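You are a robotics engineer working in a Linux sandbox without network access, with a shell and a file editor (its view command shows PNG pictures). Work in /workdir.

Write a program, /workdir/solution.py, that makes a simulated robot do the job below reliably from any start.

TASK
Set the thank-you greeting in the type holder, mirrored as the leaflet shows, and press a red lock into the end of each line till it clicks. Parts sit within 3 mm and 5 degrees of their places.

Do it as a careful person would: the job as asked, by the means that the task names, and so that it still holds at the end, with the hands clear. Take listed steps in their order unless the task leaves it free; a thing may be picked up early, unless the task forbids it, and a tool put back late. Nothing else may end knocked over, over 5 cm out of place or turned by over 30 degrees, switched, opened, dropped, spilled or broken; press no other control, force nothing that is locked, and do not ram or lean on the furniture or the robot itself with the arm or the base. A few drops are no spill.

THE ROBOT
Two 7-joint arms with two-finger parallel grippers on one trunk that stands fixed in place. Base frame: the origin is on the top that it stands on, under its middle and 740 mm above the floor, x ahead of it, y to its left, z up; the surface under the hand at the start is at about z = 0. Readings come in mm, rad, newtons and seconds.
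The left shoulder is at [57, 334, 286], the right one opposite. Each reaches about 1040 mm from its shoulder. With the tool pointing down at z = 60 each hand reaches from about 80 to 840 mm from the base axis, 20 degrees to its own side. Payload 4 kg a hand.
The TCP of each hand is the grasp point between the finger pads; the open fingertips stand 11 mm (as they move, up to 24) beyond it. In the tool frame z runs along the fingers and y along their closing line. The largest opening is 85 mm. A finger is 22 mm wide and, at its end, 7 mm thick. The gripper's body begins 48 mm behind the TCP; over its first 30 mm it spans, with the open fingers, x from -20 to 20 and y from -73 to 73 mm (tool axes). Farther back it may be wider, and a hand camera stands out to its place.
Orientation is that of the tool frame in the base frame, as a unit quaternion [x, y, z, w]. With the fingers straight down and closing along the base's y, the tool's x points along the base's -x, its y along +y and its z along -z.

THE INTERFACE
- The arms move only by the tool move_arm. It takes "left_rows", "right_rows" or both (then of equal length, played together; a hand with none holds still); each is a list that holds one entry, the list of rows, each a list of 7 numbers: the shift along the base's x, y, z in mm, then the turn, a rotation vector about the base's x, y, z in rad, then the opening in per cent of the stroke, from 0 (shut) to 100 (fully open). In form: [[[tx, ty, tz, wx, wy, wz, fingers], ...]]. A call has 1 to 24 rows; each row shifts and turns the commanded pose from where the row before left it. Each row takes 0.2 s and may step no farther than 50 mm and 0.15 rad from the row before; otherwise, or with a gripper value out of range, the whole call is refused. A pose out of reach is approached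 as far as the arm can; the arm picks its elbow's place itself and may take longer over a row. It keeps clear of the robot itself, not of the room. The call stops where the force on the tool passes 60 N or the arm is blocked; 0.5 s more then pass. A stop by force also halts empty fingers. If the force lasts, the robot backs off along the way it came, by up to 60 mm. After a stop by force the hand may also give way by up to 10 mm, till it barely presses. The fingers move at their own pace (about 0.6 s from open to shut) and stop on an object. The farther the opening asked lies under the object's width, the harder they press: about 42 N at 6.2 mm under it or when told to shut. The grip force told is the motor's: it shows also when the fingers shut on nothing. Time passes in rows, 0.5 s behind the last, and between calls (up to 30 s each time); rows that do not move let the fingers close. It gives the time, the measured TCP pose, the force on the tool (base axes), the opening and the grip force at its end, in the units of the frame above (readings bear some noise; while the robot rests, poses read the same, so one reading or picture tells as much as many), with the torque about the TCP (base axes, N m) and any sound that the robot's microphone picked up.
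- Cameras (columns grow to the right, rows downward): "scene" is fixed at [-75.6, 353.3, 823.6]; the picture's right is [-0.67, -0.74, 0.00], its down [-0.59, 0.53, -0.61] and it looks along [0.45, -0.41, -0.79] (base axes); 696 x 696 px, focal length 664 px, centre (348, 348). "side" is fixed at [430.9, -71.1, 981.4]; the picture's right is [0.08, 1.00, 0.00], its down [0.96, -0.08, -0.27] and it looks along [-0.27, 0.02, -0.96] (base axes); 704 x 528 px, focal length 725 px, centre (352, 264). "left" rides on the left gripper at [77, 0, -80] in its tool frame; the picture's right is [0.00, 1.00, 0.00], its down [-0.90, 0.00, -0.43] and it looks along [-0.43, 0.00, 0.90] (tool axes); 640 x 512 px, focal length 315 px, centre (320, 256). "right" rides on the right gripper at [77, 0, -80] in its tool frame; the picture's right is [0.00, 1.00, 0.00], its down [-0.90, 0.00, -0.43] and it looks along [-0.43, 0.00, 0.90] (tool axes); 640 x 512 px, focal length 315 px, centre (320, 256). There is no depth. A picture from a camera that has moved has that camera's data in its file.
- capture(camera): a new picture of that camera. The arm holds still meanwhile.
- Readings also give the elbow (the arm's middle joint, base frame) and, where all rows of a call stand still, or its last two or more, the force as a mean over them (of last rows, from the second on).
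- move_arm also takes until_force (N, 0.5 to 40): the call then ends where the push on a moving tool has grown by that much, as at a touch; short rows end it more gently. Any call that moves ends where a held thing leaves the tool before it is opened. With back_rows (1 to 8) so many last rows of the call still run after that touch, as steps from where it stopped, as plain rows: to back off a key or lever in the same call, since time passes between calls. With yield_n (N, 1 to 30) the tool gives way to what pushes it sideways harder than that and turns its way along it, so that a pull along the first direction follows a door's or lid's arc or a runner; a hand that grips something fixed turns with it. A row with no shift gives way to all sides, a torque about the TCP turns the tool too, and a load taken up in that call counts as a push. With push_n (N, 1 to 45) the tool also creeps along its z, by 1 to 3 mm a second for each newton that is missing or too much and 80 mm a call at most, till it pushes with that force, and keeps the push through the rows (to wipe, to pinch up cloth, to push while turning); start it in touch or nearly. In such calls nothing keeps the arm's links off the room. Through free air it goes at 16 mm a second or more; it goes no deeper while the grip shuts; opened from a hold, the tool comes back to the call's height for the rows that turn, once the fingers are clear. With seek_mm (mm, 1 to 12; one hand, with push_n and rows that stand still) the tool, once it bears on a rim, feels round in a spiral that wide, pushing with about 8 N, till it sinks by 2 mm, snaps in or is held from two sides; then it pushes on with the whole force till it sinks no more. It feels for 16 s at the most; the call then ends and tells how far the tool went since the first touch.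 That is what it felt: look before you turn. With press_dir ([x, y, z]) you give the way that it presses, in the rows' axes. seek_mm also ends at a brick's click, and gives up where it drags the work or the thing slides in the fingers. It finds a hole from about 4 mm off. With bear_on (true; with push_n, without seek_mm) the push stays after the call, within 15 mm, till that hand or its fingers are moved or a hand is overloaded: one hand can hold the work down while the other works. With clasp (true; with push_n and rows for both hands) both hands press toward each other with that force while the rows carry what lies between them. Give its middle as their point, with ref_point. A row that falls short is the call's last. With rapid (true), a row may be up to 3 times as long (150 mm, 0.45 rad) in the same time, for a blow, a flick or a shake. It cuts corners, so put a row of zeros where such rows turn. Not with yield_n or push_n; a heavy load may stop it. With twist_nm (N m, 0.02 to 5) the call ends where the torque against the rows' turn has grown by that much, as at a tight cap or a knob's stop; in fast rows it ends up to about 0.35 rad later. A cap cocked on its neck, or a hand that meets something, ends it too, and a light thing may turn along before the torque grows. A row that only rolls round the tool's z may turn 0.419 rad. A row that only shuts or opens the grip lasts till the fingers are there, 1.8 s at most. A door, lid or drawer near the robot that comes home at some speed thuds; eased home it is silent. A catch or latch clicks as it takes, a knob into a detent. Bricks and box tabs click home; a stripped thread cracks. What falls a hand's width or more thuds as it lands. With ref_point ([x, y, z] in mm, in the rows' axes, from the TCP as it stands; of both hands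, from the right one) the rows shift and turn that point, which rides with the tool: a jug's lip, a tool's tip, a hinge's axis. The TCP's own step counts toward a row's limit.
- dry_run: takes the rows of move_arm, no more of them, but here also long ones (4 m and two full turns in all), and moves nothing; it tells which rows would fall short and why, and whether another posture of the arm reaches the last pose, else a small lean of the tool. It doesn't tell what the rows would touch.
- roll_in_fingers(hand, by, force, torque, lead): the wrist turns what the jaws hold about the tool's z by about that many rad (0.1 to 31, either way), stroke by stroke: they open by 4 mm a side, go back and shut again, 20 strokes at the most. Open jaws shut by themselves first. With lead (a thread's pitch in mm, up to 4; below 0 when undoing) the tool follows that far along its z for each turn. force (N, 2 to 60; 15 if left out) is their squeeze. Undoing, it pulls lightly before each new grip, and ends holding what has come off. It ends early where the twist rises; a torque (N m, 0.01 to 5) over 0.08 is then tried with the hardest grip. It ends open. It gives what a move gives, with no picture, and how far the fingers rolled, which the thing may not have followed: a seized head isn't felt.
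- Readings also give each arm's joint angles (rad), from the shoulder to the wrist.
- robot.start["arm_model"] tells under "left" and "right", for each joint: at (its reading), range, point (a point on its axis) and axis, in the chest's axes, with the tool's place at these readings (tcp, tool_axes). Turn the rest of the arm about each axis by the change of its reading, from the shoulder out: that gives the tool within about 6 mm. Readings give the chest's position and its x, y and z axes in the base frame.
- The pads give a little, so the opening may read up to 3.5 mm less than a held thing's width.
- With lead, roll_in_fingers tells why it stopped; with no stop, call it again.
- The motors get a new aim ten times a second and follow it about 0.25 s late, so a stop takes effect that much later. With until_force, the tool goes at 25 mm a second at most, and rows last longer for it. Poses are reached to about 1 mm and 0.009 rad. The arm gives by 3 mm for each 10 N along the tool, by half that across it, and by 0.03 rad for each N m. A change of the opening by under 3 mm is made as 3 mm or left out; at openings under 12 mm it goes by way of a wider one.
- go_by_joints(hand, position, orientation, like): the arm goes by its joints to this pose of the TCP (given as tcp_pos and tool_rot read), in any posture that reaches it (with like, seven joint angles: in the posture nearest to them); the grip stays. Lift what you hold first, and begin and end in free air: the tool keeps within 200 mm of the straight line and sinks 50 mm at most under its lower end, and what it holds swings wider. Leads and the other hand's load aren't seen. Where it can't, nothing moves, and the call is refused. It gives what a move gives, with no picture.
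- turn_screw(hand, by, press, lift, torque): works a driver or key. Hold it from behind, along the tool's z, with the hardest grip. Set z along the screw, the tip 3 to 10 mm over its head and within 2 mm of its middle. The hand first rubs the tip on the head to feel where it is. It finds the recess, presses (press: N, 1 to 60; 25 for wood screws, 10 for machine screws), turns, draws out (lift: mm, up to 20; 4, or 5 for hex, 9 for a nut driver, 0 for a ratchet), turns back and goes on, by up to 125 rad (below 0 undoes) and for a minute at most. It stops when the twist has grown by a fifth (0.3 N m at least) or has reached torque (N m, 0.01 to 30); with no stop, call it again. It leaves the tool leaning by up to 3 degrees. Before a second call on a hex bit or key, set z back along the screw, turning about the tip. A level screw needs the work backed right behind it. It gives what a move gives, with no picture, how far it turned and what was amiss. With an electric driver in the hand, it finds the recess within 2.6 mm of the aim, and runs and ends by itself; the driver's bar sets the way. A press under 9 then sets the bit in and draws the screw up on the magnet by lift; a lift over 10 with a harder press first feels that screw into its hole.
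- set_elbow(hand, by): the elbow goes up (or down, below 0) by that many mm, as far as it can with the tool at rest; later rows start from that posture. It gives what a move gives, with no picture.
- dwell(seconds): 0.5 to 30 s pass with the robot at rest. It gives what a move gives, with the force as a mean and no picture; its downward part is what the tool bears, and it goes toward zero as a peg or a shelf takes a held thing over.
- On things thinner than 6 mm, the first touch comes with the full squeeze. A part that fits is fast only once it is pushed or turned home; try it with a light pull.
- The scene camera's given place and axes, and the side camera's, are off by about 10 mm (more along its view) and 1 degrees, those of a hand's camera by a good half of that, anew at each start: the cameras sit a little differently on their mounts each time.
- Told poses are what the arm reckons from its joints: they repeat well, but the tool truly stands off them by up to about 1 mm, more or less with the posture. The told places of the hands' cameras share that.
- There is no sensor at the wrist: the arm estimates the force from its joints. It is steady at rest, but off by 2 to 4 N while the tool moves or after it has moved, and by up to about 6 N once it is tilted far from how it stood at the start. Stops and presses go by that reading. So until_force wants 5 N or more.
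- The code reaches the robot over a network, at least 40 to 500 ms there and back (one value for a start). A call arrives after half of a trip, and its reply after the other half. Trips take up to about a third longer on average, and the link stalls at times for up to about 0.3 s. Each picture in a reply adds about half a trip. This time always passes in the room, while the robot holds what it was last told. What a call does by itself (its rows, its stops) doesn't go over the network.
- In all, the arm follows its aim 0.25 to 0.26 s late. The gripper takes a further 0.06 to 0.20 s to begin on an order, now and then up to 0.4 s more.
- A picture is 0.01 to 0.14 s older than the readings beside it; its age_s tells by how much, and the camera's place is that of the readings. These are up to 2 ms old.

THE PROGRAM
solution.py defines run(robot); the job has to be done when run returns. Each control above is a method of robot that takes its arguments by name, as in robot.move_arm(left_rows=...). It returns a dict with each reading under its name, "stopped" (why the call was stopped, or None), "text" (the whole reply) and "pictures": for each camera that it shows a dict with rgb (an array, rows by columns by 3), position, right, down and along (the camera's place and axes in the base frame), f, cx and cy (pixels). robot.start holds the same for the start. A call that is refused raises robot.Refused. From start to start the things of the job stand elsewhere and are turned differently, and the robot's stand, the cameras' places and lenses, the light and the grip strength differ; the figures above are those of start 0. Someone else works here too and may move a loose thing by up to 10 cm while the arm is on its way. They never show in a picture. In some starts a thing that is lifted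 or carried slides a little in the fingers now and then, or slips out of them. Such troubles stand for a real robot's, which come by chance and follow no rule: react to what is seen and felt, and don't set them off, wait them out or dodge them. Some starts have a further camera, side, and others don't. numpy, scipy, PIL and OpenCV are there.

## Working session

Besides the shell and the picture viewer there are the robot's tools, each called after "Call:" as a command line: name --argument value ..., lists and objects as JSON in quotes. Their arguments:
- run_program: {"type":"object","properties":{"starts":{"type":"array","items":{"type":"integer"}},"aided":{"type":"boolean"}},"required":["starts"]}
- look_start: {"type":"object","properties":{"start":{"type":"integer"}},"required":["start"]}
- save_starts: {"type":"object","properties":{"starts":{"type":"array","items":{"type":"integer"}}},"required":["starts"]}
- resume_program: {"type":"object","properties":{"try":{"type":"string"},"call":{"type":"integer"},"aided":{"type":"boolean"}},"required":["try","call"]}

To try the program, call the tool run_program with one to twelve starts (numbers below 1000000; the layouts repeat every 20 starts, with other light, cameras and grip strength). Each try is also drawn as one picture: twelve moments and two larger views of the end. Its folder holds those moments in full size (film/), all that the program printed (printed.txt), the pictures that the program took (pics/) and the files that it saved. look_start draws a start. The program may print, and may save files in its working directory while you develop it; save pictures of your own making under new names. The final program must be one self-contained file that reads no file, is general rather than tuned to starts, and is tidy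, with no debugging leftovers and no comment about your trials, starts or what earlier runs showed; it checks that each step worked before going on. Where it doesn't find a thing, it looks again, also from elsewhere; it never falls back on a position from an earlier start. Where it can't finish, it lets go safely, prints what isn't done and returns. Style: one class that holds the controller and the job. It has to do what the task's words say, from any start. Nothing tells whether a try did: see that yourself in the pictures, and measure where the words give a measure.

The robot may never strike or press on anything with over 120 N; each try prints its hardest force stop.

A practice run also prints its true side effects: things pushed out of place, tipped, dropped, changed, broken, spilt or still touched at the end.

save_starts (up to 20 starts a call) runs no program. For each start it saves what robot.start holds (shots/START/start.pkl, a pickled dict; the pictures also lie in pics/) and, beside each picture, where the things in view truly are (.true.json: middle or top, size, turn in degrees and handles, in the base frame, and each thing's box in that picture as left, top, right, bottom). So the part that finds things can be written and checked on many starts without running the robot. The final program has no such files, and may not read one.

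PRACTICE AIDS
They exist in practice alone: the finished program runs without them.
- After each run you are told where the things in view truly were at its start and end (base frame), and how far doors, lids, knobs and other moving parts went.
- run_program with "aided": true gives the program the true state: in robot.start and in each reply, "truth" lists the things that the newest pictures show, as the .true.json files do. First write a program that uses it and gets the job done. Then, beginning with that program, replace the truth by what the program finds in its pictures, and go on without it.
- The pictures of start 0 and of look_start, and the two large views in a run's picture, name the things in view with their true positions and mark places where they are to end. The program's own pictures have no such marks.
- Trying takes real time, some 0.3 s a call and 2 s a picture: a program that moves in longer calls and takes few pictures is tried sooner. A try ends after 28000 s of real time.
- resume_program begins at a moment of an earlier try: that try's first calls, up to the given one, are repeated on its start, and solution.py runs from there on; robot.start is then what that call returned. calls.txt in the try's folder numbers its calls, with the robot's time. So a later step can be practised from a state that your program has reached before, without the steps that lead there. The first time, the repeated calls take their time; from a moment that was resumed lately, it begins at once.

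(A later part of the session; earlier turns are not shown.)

View /workdir/pics/x.png

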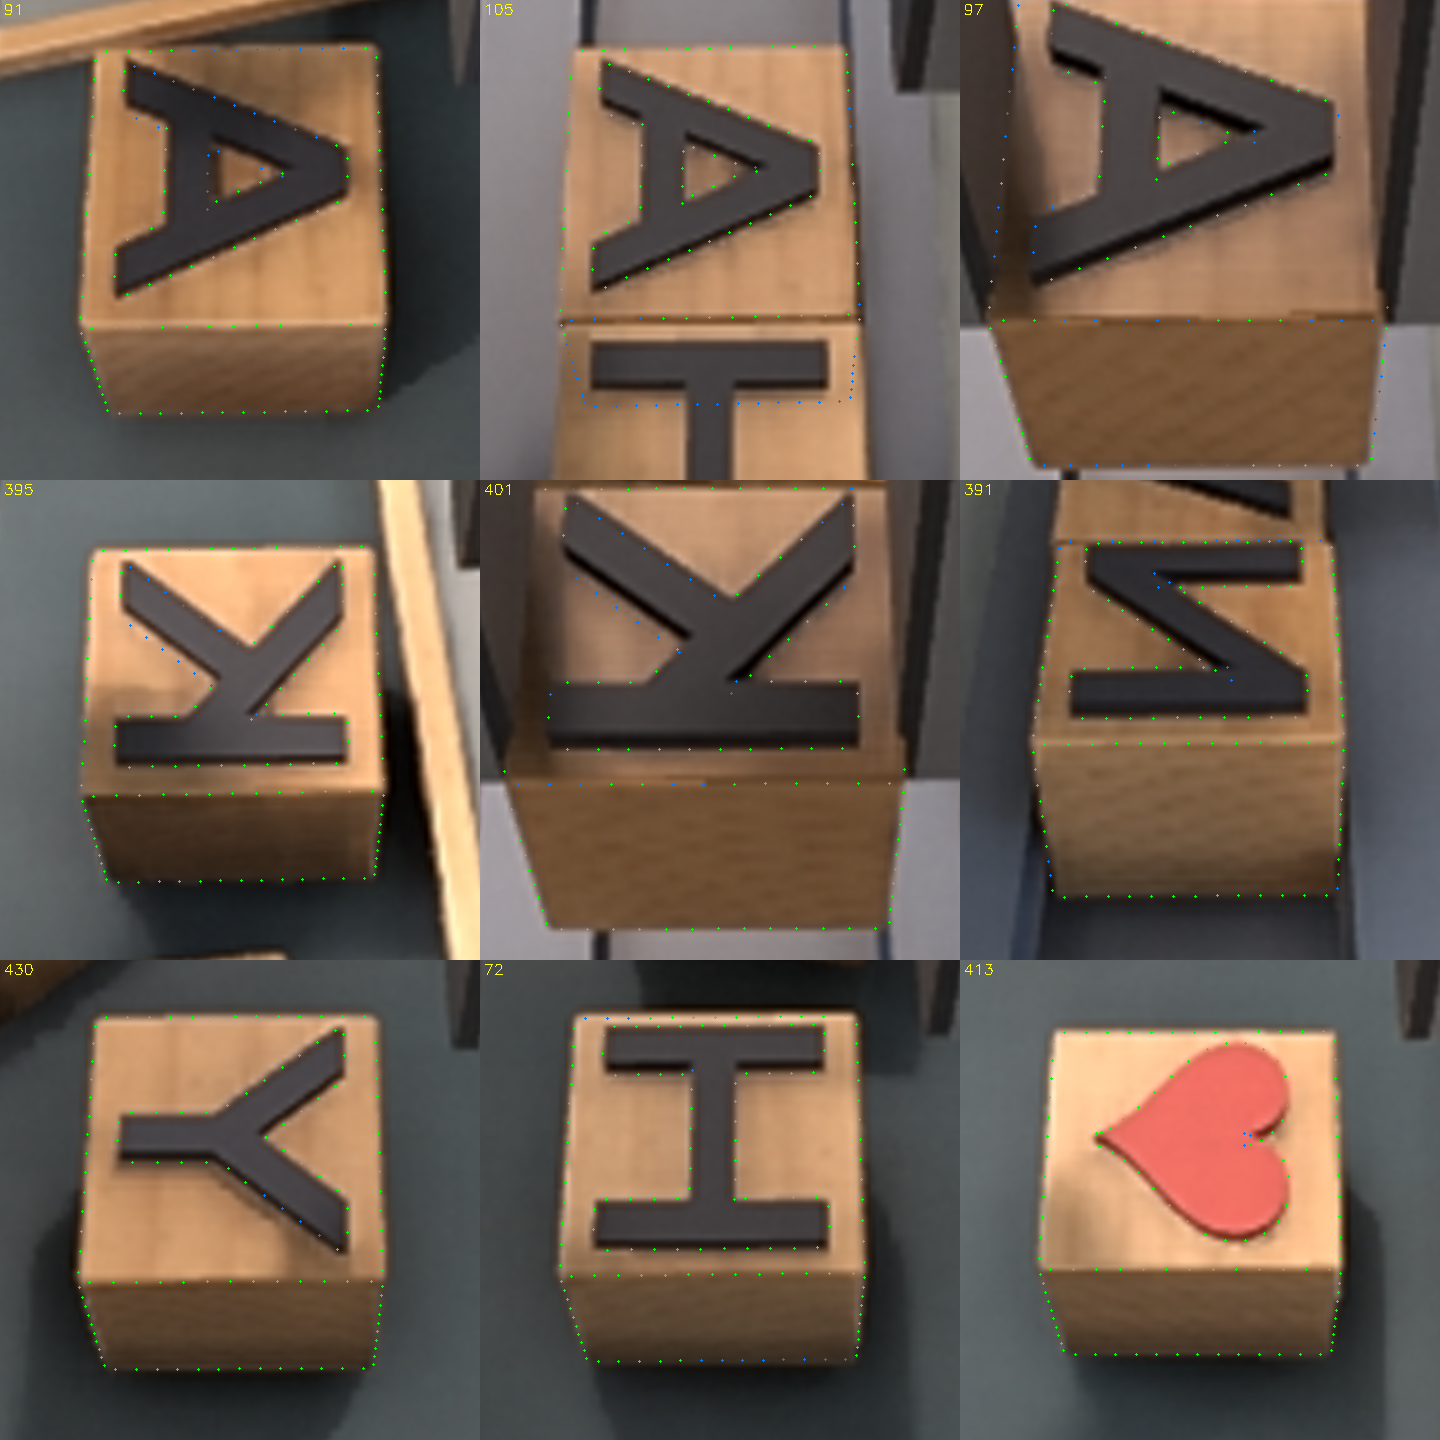

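View /workdir/pics/y.png

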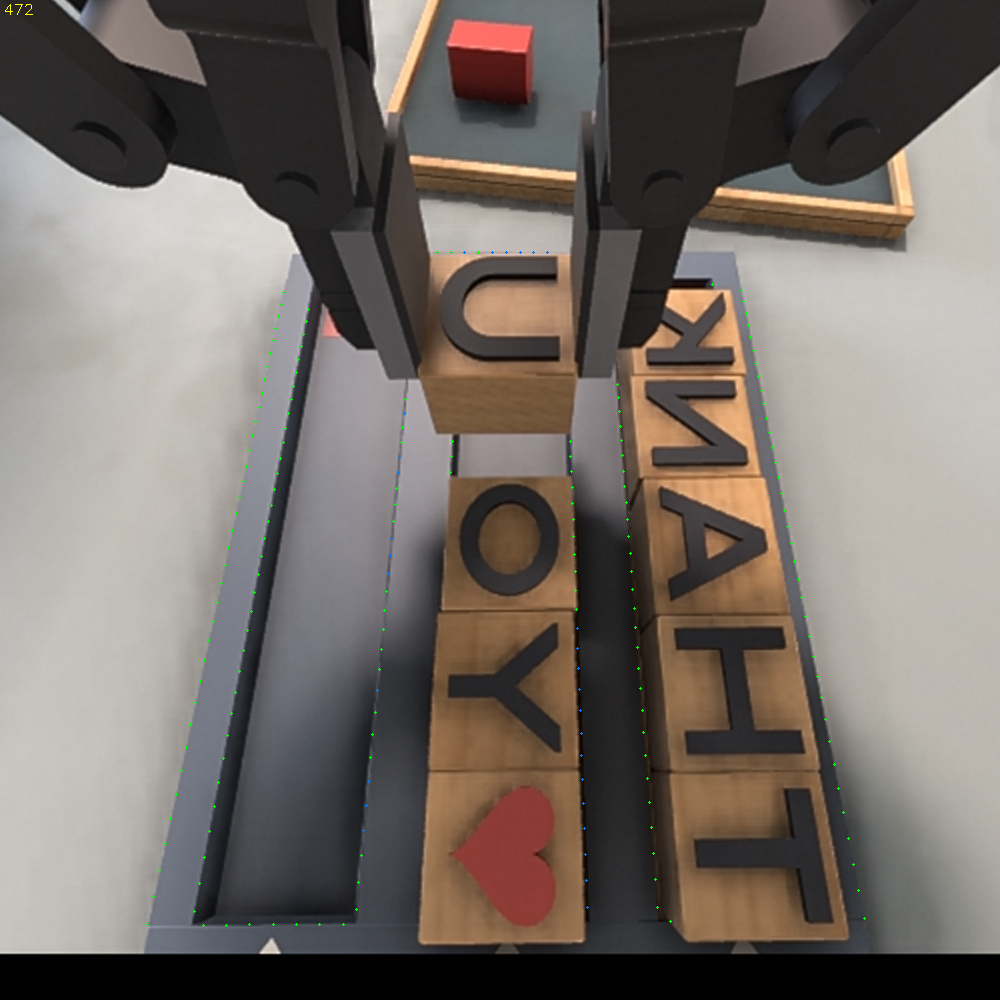

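```bash
cd /workdir && ls -la . dev runs && wc -l dev/p1.py dev/p2.py dev/tail.py && cat dev/build.sh && cat dev/p1.py
```

```text
.:
total 108
drwxr-xr-x  7 agent agent  4096 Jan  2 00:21 .
drwxr-xr-x 22 root  root   4096 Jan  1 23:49 ..
drwxr-xr-x  2 agent agent  4096 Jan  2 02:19 dev
drwxr-xr-x  2 agent agent  4096 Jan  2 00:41 pics
drwxr-xr-x  9 agent agent  4096 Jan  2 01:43 runs
drwxr-xr-x 22 agent agent  4096 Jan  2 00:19 shots
-rw-r--r--  1 agent agent 74891 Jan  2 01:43 solution.py
drwxr-xr-x  3 agent agent  4096 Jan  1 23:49 start0
-rw-r--r--  1 agent agent   734 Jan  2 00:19 tl.py

dev:
total 33792
drwxr-xr-x 2 agent agent     4096 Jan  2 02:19 .
drwxr-xr-x 7 agent agent     4096 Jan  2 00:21 ..
-rw-r--r-- 1 agent agent     1520 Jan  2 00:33 base.py
-rw-r--r-- 1 agent agent     2560 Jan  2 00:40 blk.py
-rwxr-xr-x 1 agent agent      218 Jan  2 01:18 build.sh
-rw-r--r-- 1 agent agent      224 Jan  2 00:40 d0.npy
-rw-r--r-- 1 agent agent      965 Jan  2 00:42 fing.py
-rw-r--r-- 1 agent agent     1570 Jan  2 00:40 fit.py
-rw-r--r-- 1 agent agent      919 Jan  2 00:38 geo.py
-rw-r--r-- 1 agent agent 34440180 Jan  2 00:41 glyphviews.pkl
-rw-r--r-- 1 agent agent     3757 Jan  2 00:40 hold.py
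-rw-r--r-- 1 agent agent      849 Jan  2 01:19 lg.py
-rw-r--r-- 1 agent agent      419 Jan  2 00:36 mont.py
-rw-r--r-- 1 agent agent    30621 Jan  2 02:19 p1.py
-rw-r--r-- 1 agent agent    39925 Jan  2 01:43 p2.py
-rw-r--r-- 1 agent agent     1235 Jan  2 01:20 replay.py
-rw-r--r-- 1 agent agent     1718 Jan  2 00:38 sift.py
-rw-r--r-- 1 agent agent     1830 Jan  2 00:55 t1.py
-rw-r--r-- 1 agent agent      580 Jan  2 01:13 t2.py
-rw-r--r-- 1 agent agent     1829 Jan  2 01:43 t3.py
-rw-r--r-- 1 agent agent      768 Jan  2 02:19 t4.py
-rw-r--r-- 1 agent agent     4345 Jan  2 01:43 tail.py
-rw-r--r-- 1 agent agent     2775 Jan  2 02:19 vw.py

runs:
total 36
drwxr-xr-x 9 agent agent 4096 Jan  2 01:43 .
drwxr-xr-x 7 agent agent 4096 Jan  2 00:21 ..
drwxr-xr-x 4 agent agent 4096 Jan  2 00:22 002_start0
drwxr-xr-x 4 agent agent 4096 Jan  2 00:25 003_start0
drwxr-xr-x 4 agent agent 4096 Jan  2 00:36 004_start0
drwxr-xr-x 4 agent agent 4096 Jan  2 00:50 005_start0
drwxr-xr-x 4 agent agent 4096 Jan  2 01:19 006_start0
drwxr-xr-x 4 agent agent 4096 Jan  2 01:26 007_start0
drwxr-xr-x 4 agent agent 4096 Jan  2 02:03 008_start0
  649 dev/p1.py
  830 dev/p2.py
   74 dev/tail.py
 1553 total
#!/bin/bash
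cd /workdir
if [ "$1" = final ]; then cat dev/p1.py dev/p2.py > solution.py; else cat dev/p1.py dev/p2.py dev/tail.py > solution.py; fi
python3 -c "import solution" && wc -l solution.py; rm -rf __pycache__
"""Sets the mirrored thank-you greeting in the type holder and locks its three lines.

Everything is found with the two hand cameras, by fitting the edges of small models of the
holder, the boards and the parts. The holder also serves to calibrate both cameras.
Lengths are in mm, angles in degrees, and a pose is a 4 x 4 matrix.
"""
import functools
import itertools
from types import SimpleNamespace as Record

import cv2
import numpy as np
from scipy.optimize import least_squares
from scipy.spatial.transform import Rotation

# The job. In the holder's frame the white arrows lie at +x and the first line at +y.
LINES = (("T", "H", "A", "N", "K"), ("heart", "Y", "O", "U", "heart"), ("border",))
WIDTH = {"T": 24, "H": 26, "A": 28, "N": 26, "K": 25, "Y": 27, "O": 28, "U": 26,
         "heart": 24, "border": 129, "lock": 14}
BLOCKS = tuple(kind for kind in WIDTH if kind != "lock")
SAME_BOTH_WAYS = ("H", "N", "O", "lock")
DEPTH, BODY, RELIEF, LOCK_HEIGHT = 26.0, 20.6, 2.3, 20.0
LINE_Y = (41.0, 0.0, -41.0)
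HOLDER_X, HOLDER_Y, RAIL, FLOOR = 82.3, 63.0, 13.0, 6.0
CHANNEL_X, CHANNEL_Y = 72.4, 14.3
ARROW_X, LOCK_X = 78.4, -64.7
BOARD_X, BOARD_Y, BOARD_RIM, BOARD_FLOOR, BOARD_TOP = 105.0, 85.0, 4.0, 6.0, 9.0
AREA = (40, 480, -500, 500)

X, Y, Z = np.eye(3)
SHARP, CREASE, OUTLINE, PAINT = range(4)
NO_TINT, LESS_WOOD, LESS_RED = (0, 0, 0), (-1, 0, 1), (-1, 1, 0)
LIGHTER, DARKER = (1, 1, 0), (-1, -1, -1)


# ---------------------------------------------------------------- poses

def frame(rotation=np.eye(3), origin=(0, 0, 0)):
    pose = np.eye(4)
    pose[:3, :3], pose[:3, 3] = rotation, origin
    return pose


def turn(axis, angle):
    return frame(Rotation.from_rotvec(np.multiply(axis, angle), degrees=True).as_matrix())


def shift(x=0.0, y=0.0, z=0.0):
    return frame(origin=(x, y, z))


def level(x, y, z, yaw):
    return shift(x, y, z) @ turn(Z, yaw)


def twist(six):
    return frame(Rotation.from_rotvec(six[3:], degrees=True).as_matrix(), six[:3])


def apply(pose, points):
    return np.asarray(points) @ pose[:3, :3].T + pose[:3, 3]


def inverse(pose):
    return frame(pose[:3, :3].T, -pose[:3, :3].T @ pose[:3, 3])


def unit(vectors):
    vectors = np.asarray(vectors, float)
    return vectors / np.maximum(np.linalg.norm(vectors, axis=-1, keepdims=True), 1e-9)


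def bearing(vector):
    return np.degrees(np.arctan2(vector[1], vector[0]))


def wrap(angle):
    return (angle + 180) % 360 - 180


def rotation_between(start, end):
    return Rotation.from_matrix(end[:3, :3] @ start[:3, :3].T).as_rotvec(degrees=True)


def distance(first, second):
    return np.linalg.norm(first[:3, 3] - second[:3, 3])


def tilt(pose):
    return np.degrees(np.arccos(np.clip(pose[2, 2], -1, 1)))


# ---------------------------------------------------------------- models

def oval(x, y, half_x, half_y, start=0, end=360, steps=24):
    angles = np.radians(np.linspace(start, end, steps + 1))[:steps if end - start == 360 else None]
    return list(zip(x + half_x * np.cos(angles), y + half_y * np.sin(angles)))


def mirrored(half):
    return list(half) + [(-x, y) for x, y in reversed(half) if x]


def glyph(kind):
    """The raised face of a block as seen from above: its outlines and its holes."""
    if kind == "heart":
        t = np.linspace(0, 2 * np.pi, 40, endpoint=False)
        height = 13 * np.cos(t) - 5 * np.cos(2 * t) - 2 * np.cos(3 * t) - np.cos(4 * t)
        return [list(zip(9.5 * np.sin(t) ** 3, 0.59 * height + 1.6))], []
    if kind == "border":
        x = np.linspace(-61.5, 61.5, 81)
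        wave = np.c_[x, 4.5 * np.cos(2 * np.pi * x / 24.4)]
        side = unit(np.gradient(wave, axis=0))[:, ::-1] * (-1.05, 1.05)
        dots = [oval(12.2 * k, 4.5 if k % 2 else -4.5, 2.6, 2.6, steps=8) for k in range(-4, 5)]
        return [np.vstack([wave + side, (wave - side)[::-1]])] + dots, []
    outline = {
        "T": mirrored([(9, 10), (9, 6.3), (1.9, 6.3), (1.9, -10)]),
        "H": mirrored([(6.9, 1.9), (6.9, 10), (10.6, 10), (10.6, -10), (6.9, -10), (6.9, -1.9)]),
        "A": mirrored([(1.8, 10), (11.3, -10), (7.2, -10), (5.3, -6)]),
        "N": [(-10.1, 10), (-6.4, 10), (-6.4, -4.3), (6.6, 10), (10.1, 10),
              (10.1, -10), (6.4, -10), (6.4, 4.3), (-6.6, -10), (-10.1, -10)],
        "K": [(-9.7, 10), (-4.3, 10), (6.1, 1), (6.1, 10), (9.8, 10), (9.8, -10), (6.1, -10),
              (6.1, -3.8), (2.6, -1.2), (-5, -10), (-9.8, -10), (-0.3, 1.3)],
        "Y": mirrored([(0, 2.2), (6.6, 10), (11.1, 10), (1.9, -1.2), (1.9, -10)]),
        "O": oval(0, 0, 11.3, 10),
        "U": [(10.3, 10)] + oval(0, -1.5, 10.3, 8.5, 0, -180, 12) + [(-10.3, 10), (-6.6, 10)]
             + oval(0, -1.5, 6.6, 4.8, -180, 0, 10) + [(6.6, 10)],
    }[kind]
    holes = {"A": [[(0, 5.2), (3.6, -2.4), (-3.6, -2.4)]], "O": [oval(0, 0, 7.6, 6.3)]}
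    return [outline], holes.get(kind, [])


def sides(polygon):
    """Start, end and outward normal of each side."""
    starts = np.array(polygon, float)
    ends = np.roll(starts, -1, axis=0)
    sense = np.sign(np.sum(starts[:, 0] * ends[:, 1] - starts[:, 1] * ends[:, 0]))
    return list(zip(starts, ends, sense * unit(ends - starts)[:, ::-1] * (1, -1)))


def edge(start, end, first, second, mode, tint, step, out=None):
    """Samples of an edge between two faces; the colour changes by `tint` toward `out`."""
    start, end = np.array(start, float), np.array(end, float)
    count = max(1, round(np.linalg.norm(end - start) / step))
    out = np.add(first, second) if out is None else out
    return [np.r_[start + (end - start) * (i + 0.5) / count, unit(end - start),
                  first, second, out, tint, mode] for i in range(count)]


def prism_edges(profile, half_y, tint, step):
    """Edges of a convex x-z profile drawn out along y."""
    faces = [(np.insert(a, 1, 0), np.insert(b, 1, 0), np.insert(n, 1, 0))
             for a, b, n in sides(profile)]
    rows = []
    for i, (start, end, normal) in enumerate(faces):
        before = faces[i - 1][2]
        mode = OUTLINE if normal @ before > 0.8 else SHARP
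        rows += edge(start - half_y * Y, start + half_y * Y, normal, before, mode, tint, step)
        for way in (Y, -Y):
            rows += edge(start + half_y * way, end + half_y * way, normal, way, SHARP, tint, step)
    return rows


def ring_edges(polygon, z, mode, tint, step, hole=False):
    rows = []
    for start, end, normal in sides(polygon):
        wall = np.r_[-normal if hole else normal, 0]
        rows += edge(np.r_[start, z], np.r_[end, z], Z if mode == PAINT else wall, Z,
                     mode, tint, step, wall)
    return rows


def rectangle(half_x, half_y, x=0.0, y=0.0):
    return [(x + half_x, y + half_y), (x - half_x, y + half_y),
            (x - half_x, y - half_y), (x + half_x, y - half_y)]


def box(x0, x1, y0, y1, z0, z1):
    """A solid, as its middle and its half sizes."""
    low, high = np.array([x0, y0, z0], float), np.array([x1, y1, z1], float)
    return (low + high) / 2, abs(high - low) / 2


def make_shape(rows, solids, **more):
    rows = np.array(rows)
    points, along, first, second, out, tint = (rows[:, i:i + 3] for i in range(0, 18, 3))
    return Record(points=points, along=along, first=first, second=second, out=out, tint=tint,
                  mode=rows[:, 18], solids=solids, **more)


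def part_shape(kind):
    """A block or a lock, with its origin in the middle of its body."""
    half = np.array([WIDTH[kind], DEPTH, LOCK_HEIGHT if kind == "lock" else BODY]) / 2
    x, y, z = half
    if kind == "lock":
        profile = mirrored([(x, z), (x, 6 - z), (x - 2, -z)])
        rows, ink = prism_edges(profile, y, LESS_RED, 1.5), None
        solids = [box(-x, x, -y, y, -z, z)]
    else:
        profile = rectangle(x, z)
        rows = prism_edges(profile, y, LESS_WOOD, 3.0 if kind == "border" else 2.0)
        ink = np.zeros((int(DEPTH) * 4, WIDTH[kind] * 4), np.uint8)
        for hole, polygons in enumerate(glyph(kind)):
            for polygon in polygons:
                rows += ring_edges(polygon, z, CREASE, LIGHTER, 2.0, hole)
                rows += ring_edges(polygon, z + RELIEF, OUTLINE, LIGHTER, 2.0, hole)
                pixels = np.round(((np.array(polygon) + (x, y)) * 4 - 0.5) * 16).astype(np.int32)
                cv2.fillPoly(ink, [pixels], 0 if hole else 255, shift=4)
        ink = cv2.GaussianBlur(ink.astype(np.float32) / 255, (0, 0), 2.5)
        solids = [box(-x, x, -y, y, -z, z), box(2.5 - x, x - 2.5, 3 - y, y - 3, z, z + RELIEF)]
    corners = np.array([(a, side, b) for a, b in profile for side in (-y, y)])
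    return make_shape(rows, solids, half=half, corners=corners, ink=ink)


def holder_shape():
    rows = ring_edges(rectangle(HOLDER_X, HOLDER_Y), RAIL, SHARP, NO_TINT, 4.0)
    for y in LINE_Y:
        rows += ring_edges(rectangle(CHANNEL_X, CHANNEL_Y, 0, y), RAIL, SHARP, NO_TINT, 4.0, True)
        rows += ring_edges([(74.2, y), (80.5, y + 5.3), (80.5, y - 5.3)], RAIL, PAINT, DARKER, 2.0)
        rows += edge((-58.9, y - 10, FLOOR), (-58.9, y + 10, FLOOR), Z, Z, PAINT, LESS_RED, 4.0, X)
    walls = [-HOLDER_Y] + [y + s * CHANNEL_Y for y in LINE_Y[::-1] for s in (-1, 1)] + [HOLDER_Y]
    solids = [box(-HOLDER_X, HOLDER_X, a, b, 0, RAIL) for a, b in zip(walls[::2], walls[1::2])]
    solids += [box(s * CHANNEL_X, s * HOLDER_X, -HOLDER_Y, HOLDER_Y, 0, RAIL) for s in (-1, 1)]
    return make_shape(rows, solids + [box(-HOLDER_X, HOLDER_X, -HOLDER_Y, HOLDER_Y, 0, FLOOR)])


def board_shape():
    x, y = BOARD_X - BOARD_RIM, BOARD_Y - BOARD_RIM
    rows = ring_edges(rectangle(BOARD_X, BOARD_Y), BOARD_TOP, OUTLINE, LESS_WOOD, 6.0)
    rows += ring_edges(rectangle(x, y), BOARD_TOP, OUTLINE, LESS_WOOD, 6.0, True)
    rows += ring_edges(rectangle(x, y), BOARD_FLOOR, CREASE, LESS_WOOD, 6.0, True)
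    solids = [box(s * x, s * BOARD_X, -BOARD_Y, BOARD_Y, 0, BOARD_TOP) for s in (-1, 1)]
    solids += [box(-BOARD_X, BOARD_X, s * y, s * BOARD_Y, 0, BOARD_TOP) for s in (-1, 1)]
    return make_shape(rows, solids + [box(-x, x, -y, y, 0, BOARD_FLOOR)])


SHAPES = {kind: part_shape(kind) for kind in WIDTH}
SHAPES.update(holder=holder_shape(), board=board_shape())


def fingertip(opening):
    """How far the fingertips stand beyond the TCP."""
    return np.sqrt(57.15 ** 2 - (opening / 2 - 6.0) ** 2) - 33.1


def gripper_boxes(opening, margin=0.0):
    """Pads, finger backs, links and palm in the tool frame."""
    inner, tip = opening / 2, fingertip(opening)
    boxes = [box(-21, 21, -45, 45, -78, -48), box(-38, 38, -38, 38, -150, -78)]
    for s in (-1, 1):
        boxes += [box(-11, 11, s * inner, s * (inner + 6.8), tip - 38, tip),
                  box(-7.5, 7.5, s * (inner + 6.8), s * (inner + 12.8), tip - 38, tip - 4),
                  box(-19.5, 19.5, s * (inner - 3), s * (inner + 36), -78, tip - 38)]
    return [(middle, half + margin) for middle, half in boxes]


def placed(pose, boxes):
    return [(pose @ shift(*middle), half) for middle, half in boxes]


def solids_of(things):
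    return [solid for thing in things for solid in placed(thing.pose, SHAPES[thing.kind].solids)]


def box_corners(pose, half):
    return apply(pose, np.array(list(itertools.product((-1, 1), repeat=3))) * half)


def in_solid_frames(points, solids):
    poses = np.array([pose for pose, _ in solids])
    local = (points[None] - poses[:, None, :3, 3]) @ poses[:, :3, :3]
    return local, np.array([half for _, half in solids])[:, None]


def hidden(points, eye, solids):
    """Which points have a solid between them and the eye."""
    if not solids or not len(points):
        return np.zeros(len(points), bool)
    local, half = in_solid_frames(np.vstack([points, eye]), solids)
    ray = local[:, -1:] - local[:, :-1]
    ray[abs(ray) < 1e-9] = 1e-9
    low, high = (0.1 - half - local[:, :-1]) / ray, (half - 0.1 - local[:, :-1]) / ray
    enter, leave = np.minimum(low, high).max(2), np.maximum(low, high).min(2)
    return ((leave > np.maximum(enter, 0)) & (enter < 1)).any(0)


def clearance(points, solids):
    """The least distance from the points to the solids; below zero inside one."""
    local, half = in_solid_frames(points, solids)
    beyond = abs(local) - half
    return (np.linalg.norm(np.maximum(beyond, 0), axis=2) + np.minimum(beyond.max(2), 0)).min()


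# ---------------------------------------------------------------- pictures

def make_view(picture, mount, tool, opening):
    """A picture with its camera's pose and with colour maps that are free of its cast."""
    axes = np.stack([picture["right"], picture["down"], picture["along"]], axis=1)
< truncated lines 357-427 >
...ould show, with their normals in the picture."""
    eye = view.camera[:3, 3]
    sight = apply(inverse(pose), eye) - shape.points
    first, second = (sight * shape.first).sum(1) > 0, (sight * shape.second).sum(1) > 0
    shown = np.select([shape.mode == CREASE, shape.mode == OUTLINE],
                      [first & second, (first != second) & (second | (shape.second[:, 2] < 1))],
                      first | second)
    points = apply(pose, shape.points)
    pixels = project(view, points)
    index = np.flatnonzero(shown & in_picture(view, pixels, 6))
    own = placed(pose, shape.solids) if len(shape.solids) > 2 else []
    index = index[~hidden(points[index], eye, solids + view.gripper + own)]
    pixels = pixels[index]

    def way(vectors):
        return project(view, apply(pose, (shape.points + 0.1 * vectors)[index])) - pixels

    along = unit(way(shape.along))
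    normal = along[:, ::-1] * (-1, 1)
    normal *= np.where((normal * way(shape.out)).sum(1) < 0, -1, 1)[:, None]
    tinted = (shape.mode != SHARP) | (first != second)
    tint = (shape.tint * tinted[:, None])[index]
    across = abs(normal @ pixels.T - (normal * pixels).sum(1)[:, None])
    beside = abs(along @ pixels.T - (along * pixels).sum(1)[:, None])
    crowded = ((across > 0.3) & (across < 2.5) & (beside < 5) & (abs(along @ along.T) > 0.95))
    keep = tint.any(1) | ~crowded.any(1)
    return index[keep], pixels[keep], normal[keep], tint[keep]


def match_edges(view, shape, pose, solids, reach):
    """Looks along each edge sample's normal, `reach` pixels each way, for the edge itself."""
    index, pixels, normal, tint = visible_edges(view, shape, pose, solids)
    offset = strength = np.zeros(len(index))
    if len(index):
        steps = np.arange(-reach - 1, reach + 1.01, 0.5)
        line = pixels[:, None] + steps[None, :, None] * normal[:, None]
        side = (normal[:, ::-1] * (-1, 1))[:, None]
        colours = sum(pick_up_colours(view.image, line + k * side) for k in (-2, -1, 0, 1, 2)) / 5
        change = colours[:, 2:] - colours[:, :-2]
        slope = np.linalg.norm(change, axis=2)
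        crest = (slope[:, 1:-1] >= slope[:, 2:]) & (slope[:, 1:-1] >= slope[:, :-2])
        crest &= (change[:, 1:-1] * tint[:, None]).sum(2) >= 0
        merit = crest * np.sqrt(slope[:, 1:-1]) * np.exp(-(steps[2:-2] / reach) ** 2)
        best, rows = merit.argmax(1), np.arange(len(index))
        before, top, after = (slope[rows, best + k] for k in range(3))
        fine = (before - after) / np.minimum(before - 2 * top + after, -1e-6) / 4
        offset, strength = steps[best + 2] + np.clip(fine, -0.5, 0.5), top * (merit.max(1) > 0)
    return Record(view=view, index=index, points=shape.points[index], normal=normal,
                  pixels=pixels + offset[:, None] * normal, offset=offset,
                  weight=np.clip((strength - 1.5) / 6, 0, 1))


def edge_errors(match, pose, camera=None):
    pixels = project(match.view, apply(pose, match.points), camera)
    return ((pixels - match.pixels) * match.normal).sum(1)


def fit(views, kind, pose, solids, slack, reaches=(5, 3, 2, 1.5), axes=np.eye(3)):
    """Moves a model onto the edges in the views.

    `slack` tells how far it may well be from `pose`, along and about `axes`. The result's
    `support` is the share of its edges that were found, in its worst direction.
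    """
    shape, start, moved = SHAPES[kind], pose, np.zeros(6)
    pivot = frame(axes, pose[:3, 3])
    stiffness = np.diag(1.0 / np.square(slack))
    for reach in reaches:
        matches = [match_edges(view, shape, pose, solids, reach) for view in views]
        weight = np.concatenate([match.weight for match in matches])
        for _ in range(3):
            slopes = []
            for match in matches:
                camera, points = match.view.camera, apply(pose, match.points)
                local = apply(inverse(camera), points)
                depth = -(match.normal * local[:, :2]).sum(1) / local[:, 2]
                pull = np.c_[match.normal, depth] * match.view.focal / local[:, 2:]
                pull = pull @ camera[:3, :3].T
                swing = np.radians(np.cross(points - pose[:3, 3], pull))
                slopes.append(np.c_[pull @ axes, swing @ axes])
            slopes = np.vstack(slopes)
            errors = np.concatenate([edge_errors(match, pose) for match in matches])
            trust = weight / (1 + (errors / (0.3 * reach)) ** 2)
            moved -= np.linalg.solve(slopes.T * trust @ slopes + stiffness,
                                     slopes.T @ (trust * errors) + stiffness @ moved)
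            pose = pivot @ twist(moved) @ inverse(pivot) @ start
    matches = [match_edges(view, shape, pose, solids, 2) for view in views]
    found = np.concatenate([np.minimum(3 * m.weight, 1) * np.exp(-(m.offset / 0.9) ** 2)
                            for m in matches])
    along = abs(np.vstack([shape.along[m.index] for m in matches]))
    shares = [found[group].sum() / (group.sum() + 3) for group in (along > 0.7).T[:2]]
    return Record(kind=kind, pose=pose, matches=matches, support=min(shares),
                  overall=found.sum() / (len(found) + 5))


# ---------------------------------------------------------------- finding things in a view

def holder_guesses(view):
    """Poses from pairs of white arrows that have red patches or locks a line's length off."""
    plan = plan_of(view, RAIL)
    light = pick_up_colours(view.light, plan.pixels)
    spots = cv2.GaussianBlur(light, (0, 0), 1.6)
    spots = (spots - cv2.morphologyEx(spots, cv2.MORPH_OPEN, np.ones((11, 11)))) * plan.seen
    arrows = plan.points[tuple(peaks(spots, 0.12, 5, 150).T)]
    red = cv2.blur(view.red.astype(np.float32), (5, 5))
    eye, guesses = view.camera[:3, 3], []
    for first, second in itertools.permutations(arrows, 2):
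        span = np.linalg.norm(first - second)
        for i, j in ((0, 1), (1, 2), (0, 2)):
            scale = span / (LINE_Y[i] - LINE_Y[j])
            if not 0.87 < scale < 1.15:
                continue
            pose = (level(*(eye + (first - eye) / scale), bearing(first - second) - 90)
                    @ shift(-ARROW_X, -LINE_Y[i], -RAIL))
            marks = [[(LOCK_X + x, y, z) for x in (-3, 3) for z in (FLOOR, FLOOR + LOCK_HEIGHT)]
                     for y in LINE_Y]
            reds = pick_up_colours(red, project(view, apply(pose, marks))).max(1).sum()
            if reds > 1.3:
                third = slide_to_height(view, apply(pose, (ARROW_X, LINE_Y[3 - i - j], RAIL)), RAIL)
                whole = np.linalg.norm(arrows - third, axis=1).min() < 3
                guesses.append((reds + whole + 0.1 * (j - i) - 3 * abs(scale - 1), pose))
    return [pose for _, pose in sorted(guesses, key=lambda guess: -guess[0])[:8]]


def find_boards(view, solids):
    """Boards show as thin wooden frames."""
    plan = plan_of(view, BOARD_TOP - 1)
    warmth = np.clip(pick_up_colours(view.warmth, plan.pixels), -0.1, 0.4)
    rims = cv2.morphologyEx(warmth, cv2.MORPH_TOPHAT, np.ones((13, 13))) * plan.seen
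    rims = cv2.GaussianBlur(np.minimum(rims / 0.25, 1).astype(np.float32), (0, 0), 1.5)[::2, ::2]
    yaws, scores = np.arange(0, 180, 2), []
    for yaw in yaws:
        corners = apply(turn(Z, yaw), [(*c, 0) for c in rectangle(BOARD_X - 2, BOARD_Y - 2)])
        outline = np.zeros((141, 141), np.float32)
        cv2.polylines(outline, [np.round(corners[:, :2] / 2 + 70).astype(np.int32)], True, 1.0)
        scores.append(cv2.filter2D(rims, -1, outline / outline.sum(),
                                   borderType=cv2.BORDER_CONSTANT))
    scores, boards = np.array(scores), []
    for row, column in peaks(scores.max(0), 0.35, 60, 2):
        x, y, _ = plan.points[2 * row, 2 * column]
        guess = level(x, y, 0, yaws[scores[:, row, column].argmax()])
        board = fit([view], "board", guess, solids, (4, 4, 0.01, 0.01, 0.01, 2))
        if board.support > 0.4:
            boards.append(board)
    return boards


def ink_channel(image, kind):
    """A mix of colours in which the glyph is dark and the wood light."""
    return image @ np.float32((-0.3, 1.0, 0.0) if kind == "heart" else (1.0, 0.0, -0.5))


def correlation(first, second):
    return float(unit(first - first.mean()) @ unit(second - second.mean()))


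def filled(view, mask, kind, pose, solids):
    """The share of a part's visible outline that lies on the mask."""
    points = apply(pose, 0.8 * SHAPES[kind].points)
    pixels = project(view, points)
    seen = in_picture(view, pixels, 1) & ~hidden(points, view.camera[:3, 3], solids + view.gripper)
    return pick_up_colours(mask, pixels[seen][None]).mean() if seen.mean() > 0.2 else 0.0


def likeness(view, kind, pose, solids):
    """How well a block's face, or a lock's colour, agrees with the view at this pose, up to 1."""
    if kind == "lock":
        return filled(view, view.red, kind, pose, solids)
    shape, eye = SHAPES[kind], view.camera[:3, 3]
    rows, columns = np.mgrid[4:shape.ink.shape[0] - 3:4, 4:shape.ink.shape[1] - 3:4].reshape(2, -1)
    points = np.c_[columns / 4, rows / 4, np.full(len(rows), BODY + RELIEF / 2)] - shape.half
    points = apply(pose, points)
    pixels = project(view, points)
    seen = in_picture(view, pixels, 1) & ~hidden(points, eye, solids + view.gripper)
    if seen.mean() < 0.35 or unit(eye - pose[:3, 3]) @ pose[:3, 2] < 0.25:
        return 0.0
    ink, pixels = shape.ink[rows, columns][seen], pixels[seen][None]
    bare = ink < 0.1
    if not bare.any() or pick_up_colours(view.wood, pixels)[0][bare].mean() < 0.4:
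        return 0.0
    if (pick_up_colours(view.red, pixels)[0] @ ink > 0.4 * ink.sum()) != (kind == "heart"):
        return 0.0
    return correlation(ink_channel(pick_up_colours(view.image, pixels)[0], kind), -ink)


def glyph_templates():
    """Each face at every tenth degree on a 37 mm square, with the part of it that counts."""
    x, y = np.meshgrid(np.arange(-18, 19), np.arange(-18, 19))
    templates = {}
    for kind in BLOCKS:
        half = SHAPES[kind].half
        yaws = np.arange(0, 180 if kind in SAME_BOTH_WAYS else 360, 10)
        local = np.array([apply(turn(Z, -yaw), np.c_[x.ravel(), y.ravel(), 0 * x.ravel()])
                          for yaw in yaws])[..., :2]
        outside = (abs(local) - half[:2]).max(2)
        face = 1 - pick_up_colours(SHAPES[kind].ink, (local + half[:2]) * 4 - 0.5)
        face -= 0.6 * np.clip(outside + 0.5, 0, 1)
        mask = ((outside < 1.5) & (abs(local[..., 0]) < 15.5)).astype(np.float32)
        face = unit((face - (face * mask).sum(1, keepdims=True) / mask.sum(1, keepdims=True)) * mask)
        templates[kind] = Record(yaws=yaws, face=face.astype(np.float32), mask=mask)
    return templates


TEMPLATES = glyph_templates()


def glyph_guesses(view, z):
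    """Kinds and poses of the blocks that may show their faces at about the height z."""
    plan = plan_of(view, z)
    image = pick_up_colours(view.image, plan.pixels)
    wood = (pick_up_colours(view.wood | view.red, plan.pixels) > 0.5) & plan.seen
    disc = cv2.getStructuringElement(cv2.MORPH_ELLIPSE, (11, 11))
    whole = cv2.morphologyEx(wood.astype(np.uint8), cv2.MORPH_CLOSE, disc)
    rows, columns = np.nonzero(cv2.distanceTransform(whole, cv2.DIST_L2, 3) > 6)
    guesses = []
    for kind, template in TEMPLATES.items():
        windows = np.lib.stride_tricks.sliding_window_view(
            np.pad(ink_channel(image, kind), 18), (37, 37))
        scores, yaws = np.zeros((2,) + wood.shape, np.float32)
        for i in range(0, len(rows), 4000):
            at = rows[i:i + 4000], columns[i:i + 4000]
            patches = windows[at].reshape(len(at[0]), -1)
            spread = (patches ** 2 @ template.mask.T
                      - (patches @ template.mask.T) ** 2 / template.mask.sum(1))
            match = patches @ template.face.T / np.sqrt(np.maximum(spread, 1e3))
            scores[at], yaws[at] = match.max(1), template.yaws[match.argmax(1)]
        for row, column in peaks(scores, 0.5, 8, 6):
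            middle = plan.points[row, column] - (BODY + RELIEF) / 2 * Z
            pose = level(*middle, yaws[row, column])
            if kind == "border":
                options = [pose @ turn(Z, a) @ shift(12.2 * k) @ turn(Z, 180 * k)
                           for k in range(-4, 5) for a in (-6, -3, 0, 3, 6)]
                guesses.append((kind, max(options, key=lambda p: likeness(view, kind, p, []))))
            else:
                guesses += [(kind, pose @ turn(Z, a)) for a in ((0, 90) if kind == "O" else (0,))]
    return guesses


RESTS = {"upright": np.eye(4), "inverted": turn(X, 180), "on side": turn(Y, 90),
         "on other side": turn(Y, -90), "on end": turn(X, 90), "on other end": turn(X, -90)}


def underside(kind, pose):
    """How far a part at this pose reaches below its origin."""
    shape = SHAPES[kind]
    relief = RELIEF if kind != "lock" and pose[2, 2] < -0.9 else 0
    return relief - (shape.corners @ pose[2, :3]).min()


def overlap(view, mask, kind, pose):
    """How well a part's silhouette is filled by the mask, and bounded by it."""
    inside = silhouette(view, apply(pose, SHAPES[kind].corners))
    ring = cv2.dilate(inside.astype(np.uint8), np.ones((7, 7), np.uint8)).astype(bool) & ~inside
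    return mask[inside].mean() - mask[ring].mean() if inside.any() and ring.any() else 0.0


def outline_guesses(view, mask, kind, point, floor):
    """For each way to rest, the pose near the point whose silhouette suits the mask best."""
    corners = SHAPES[kind].corners
    size = view.focal / np.linalg.norm(point - view.camera[:3, 3])
    radius = int(1.4 * size * np.linalg.norm(SHAPES[kind].half)) + 4
    play = int(12 * size) + 2
    middle = np.round(project(view, point))
    patch = cv2.getRectSubPix(mask.astype(np.float32), (2 * (radius + play) + 1,) * 2, tuple(middle))
    guesses = []
    for rest in RESTS.values():
        origin = slide_to_height(view, point, floor + underside(kind, rest))
        options = []
        for yaw in range(0, 180, 3 if kind == "border" else 10):
            pose = level(*origin, yaw) @ rest
            hull = cv2.convexHull(np.float32(project(view, apply(pose, corners)) - middle + radius))
            inside = np.zeros((2 * radius + 1,) * 2, np.float32)
            cv2.fillConvexPoly(inside, np.round(hull * 8).astype(np.int32), 1.0, shift=3)
            ring = cv2.dilate(inside, np.ones((7, 7), np.uint8)) - inside
            scores = cv2.matchTemplate(patch, inside / inside.sum() - ring / ring.sum(), cv2.TM_CCORR)
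            _, score, _, at = cv2.minMaxLoc(scores)
            options.append((score, yaw, at))
        score, yaw, at = max(options)
        sight = np.r_[(middle + at - play - view.centre) / view.focal, 1]
        origin = slide_to_height(view, apply(view.camera, sight), origin[2])
        guesses += [(score, level(*origin, yaw + a) @ rest) for a in (0, 180)]
    return guesses
```

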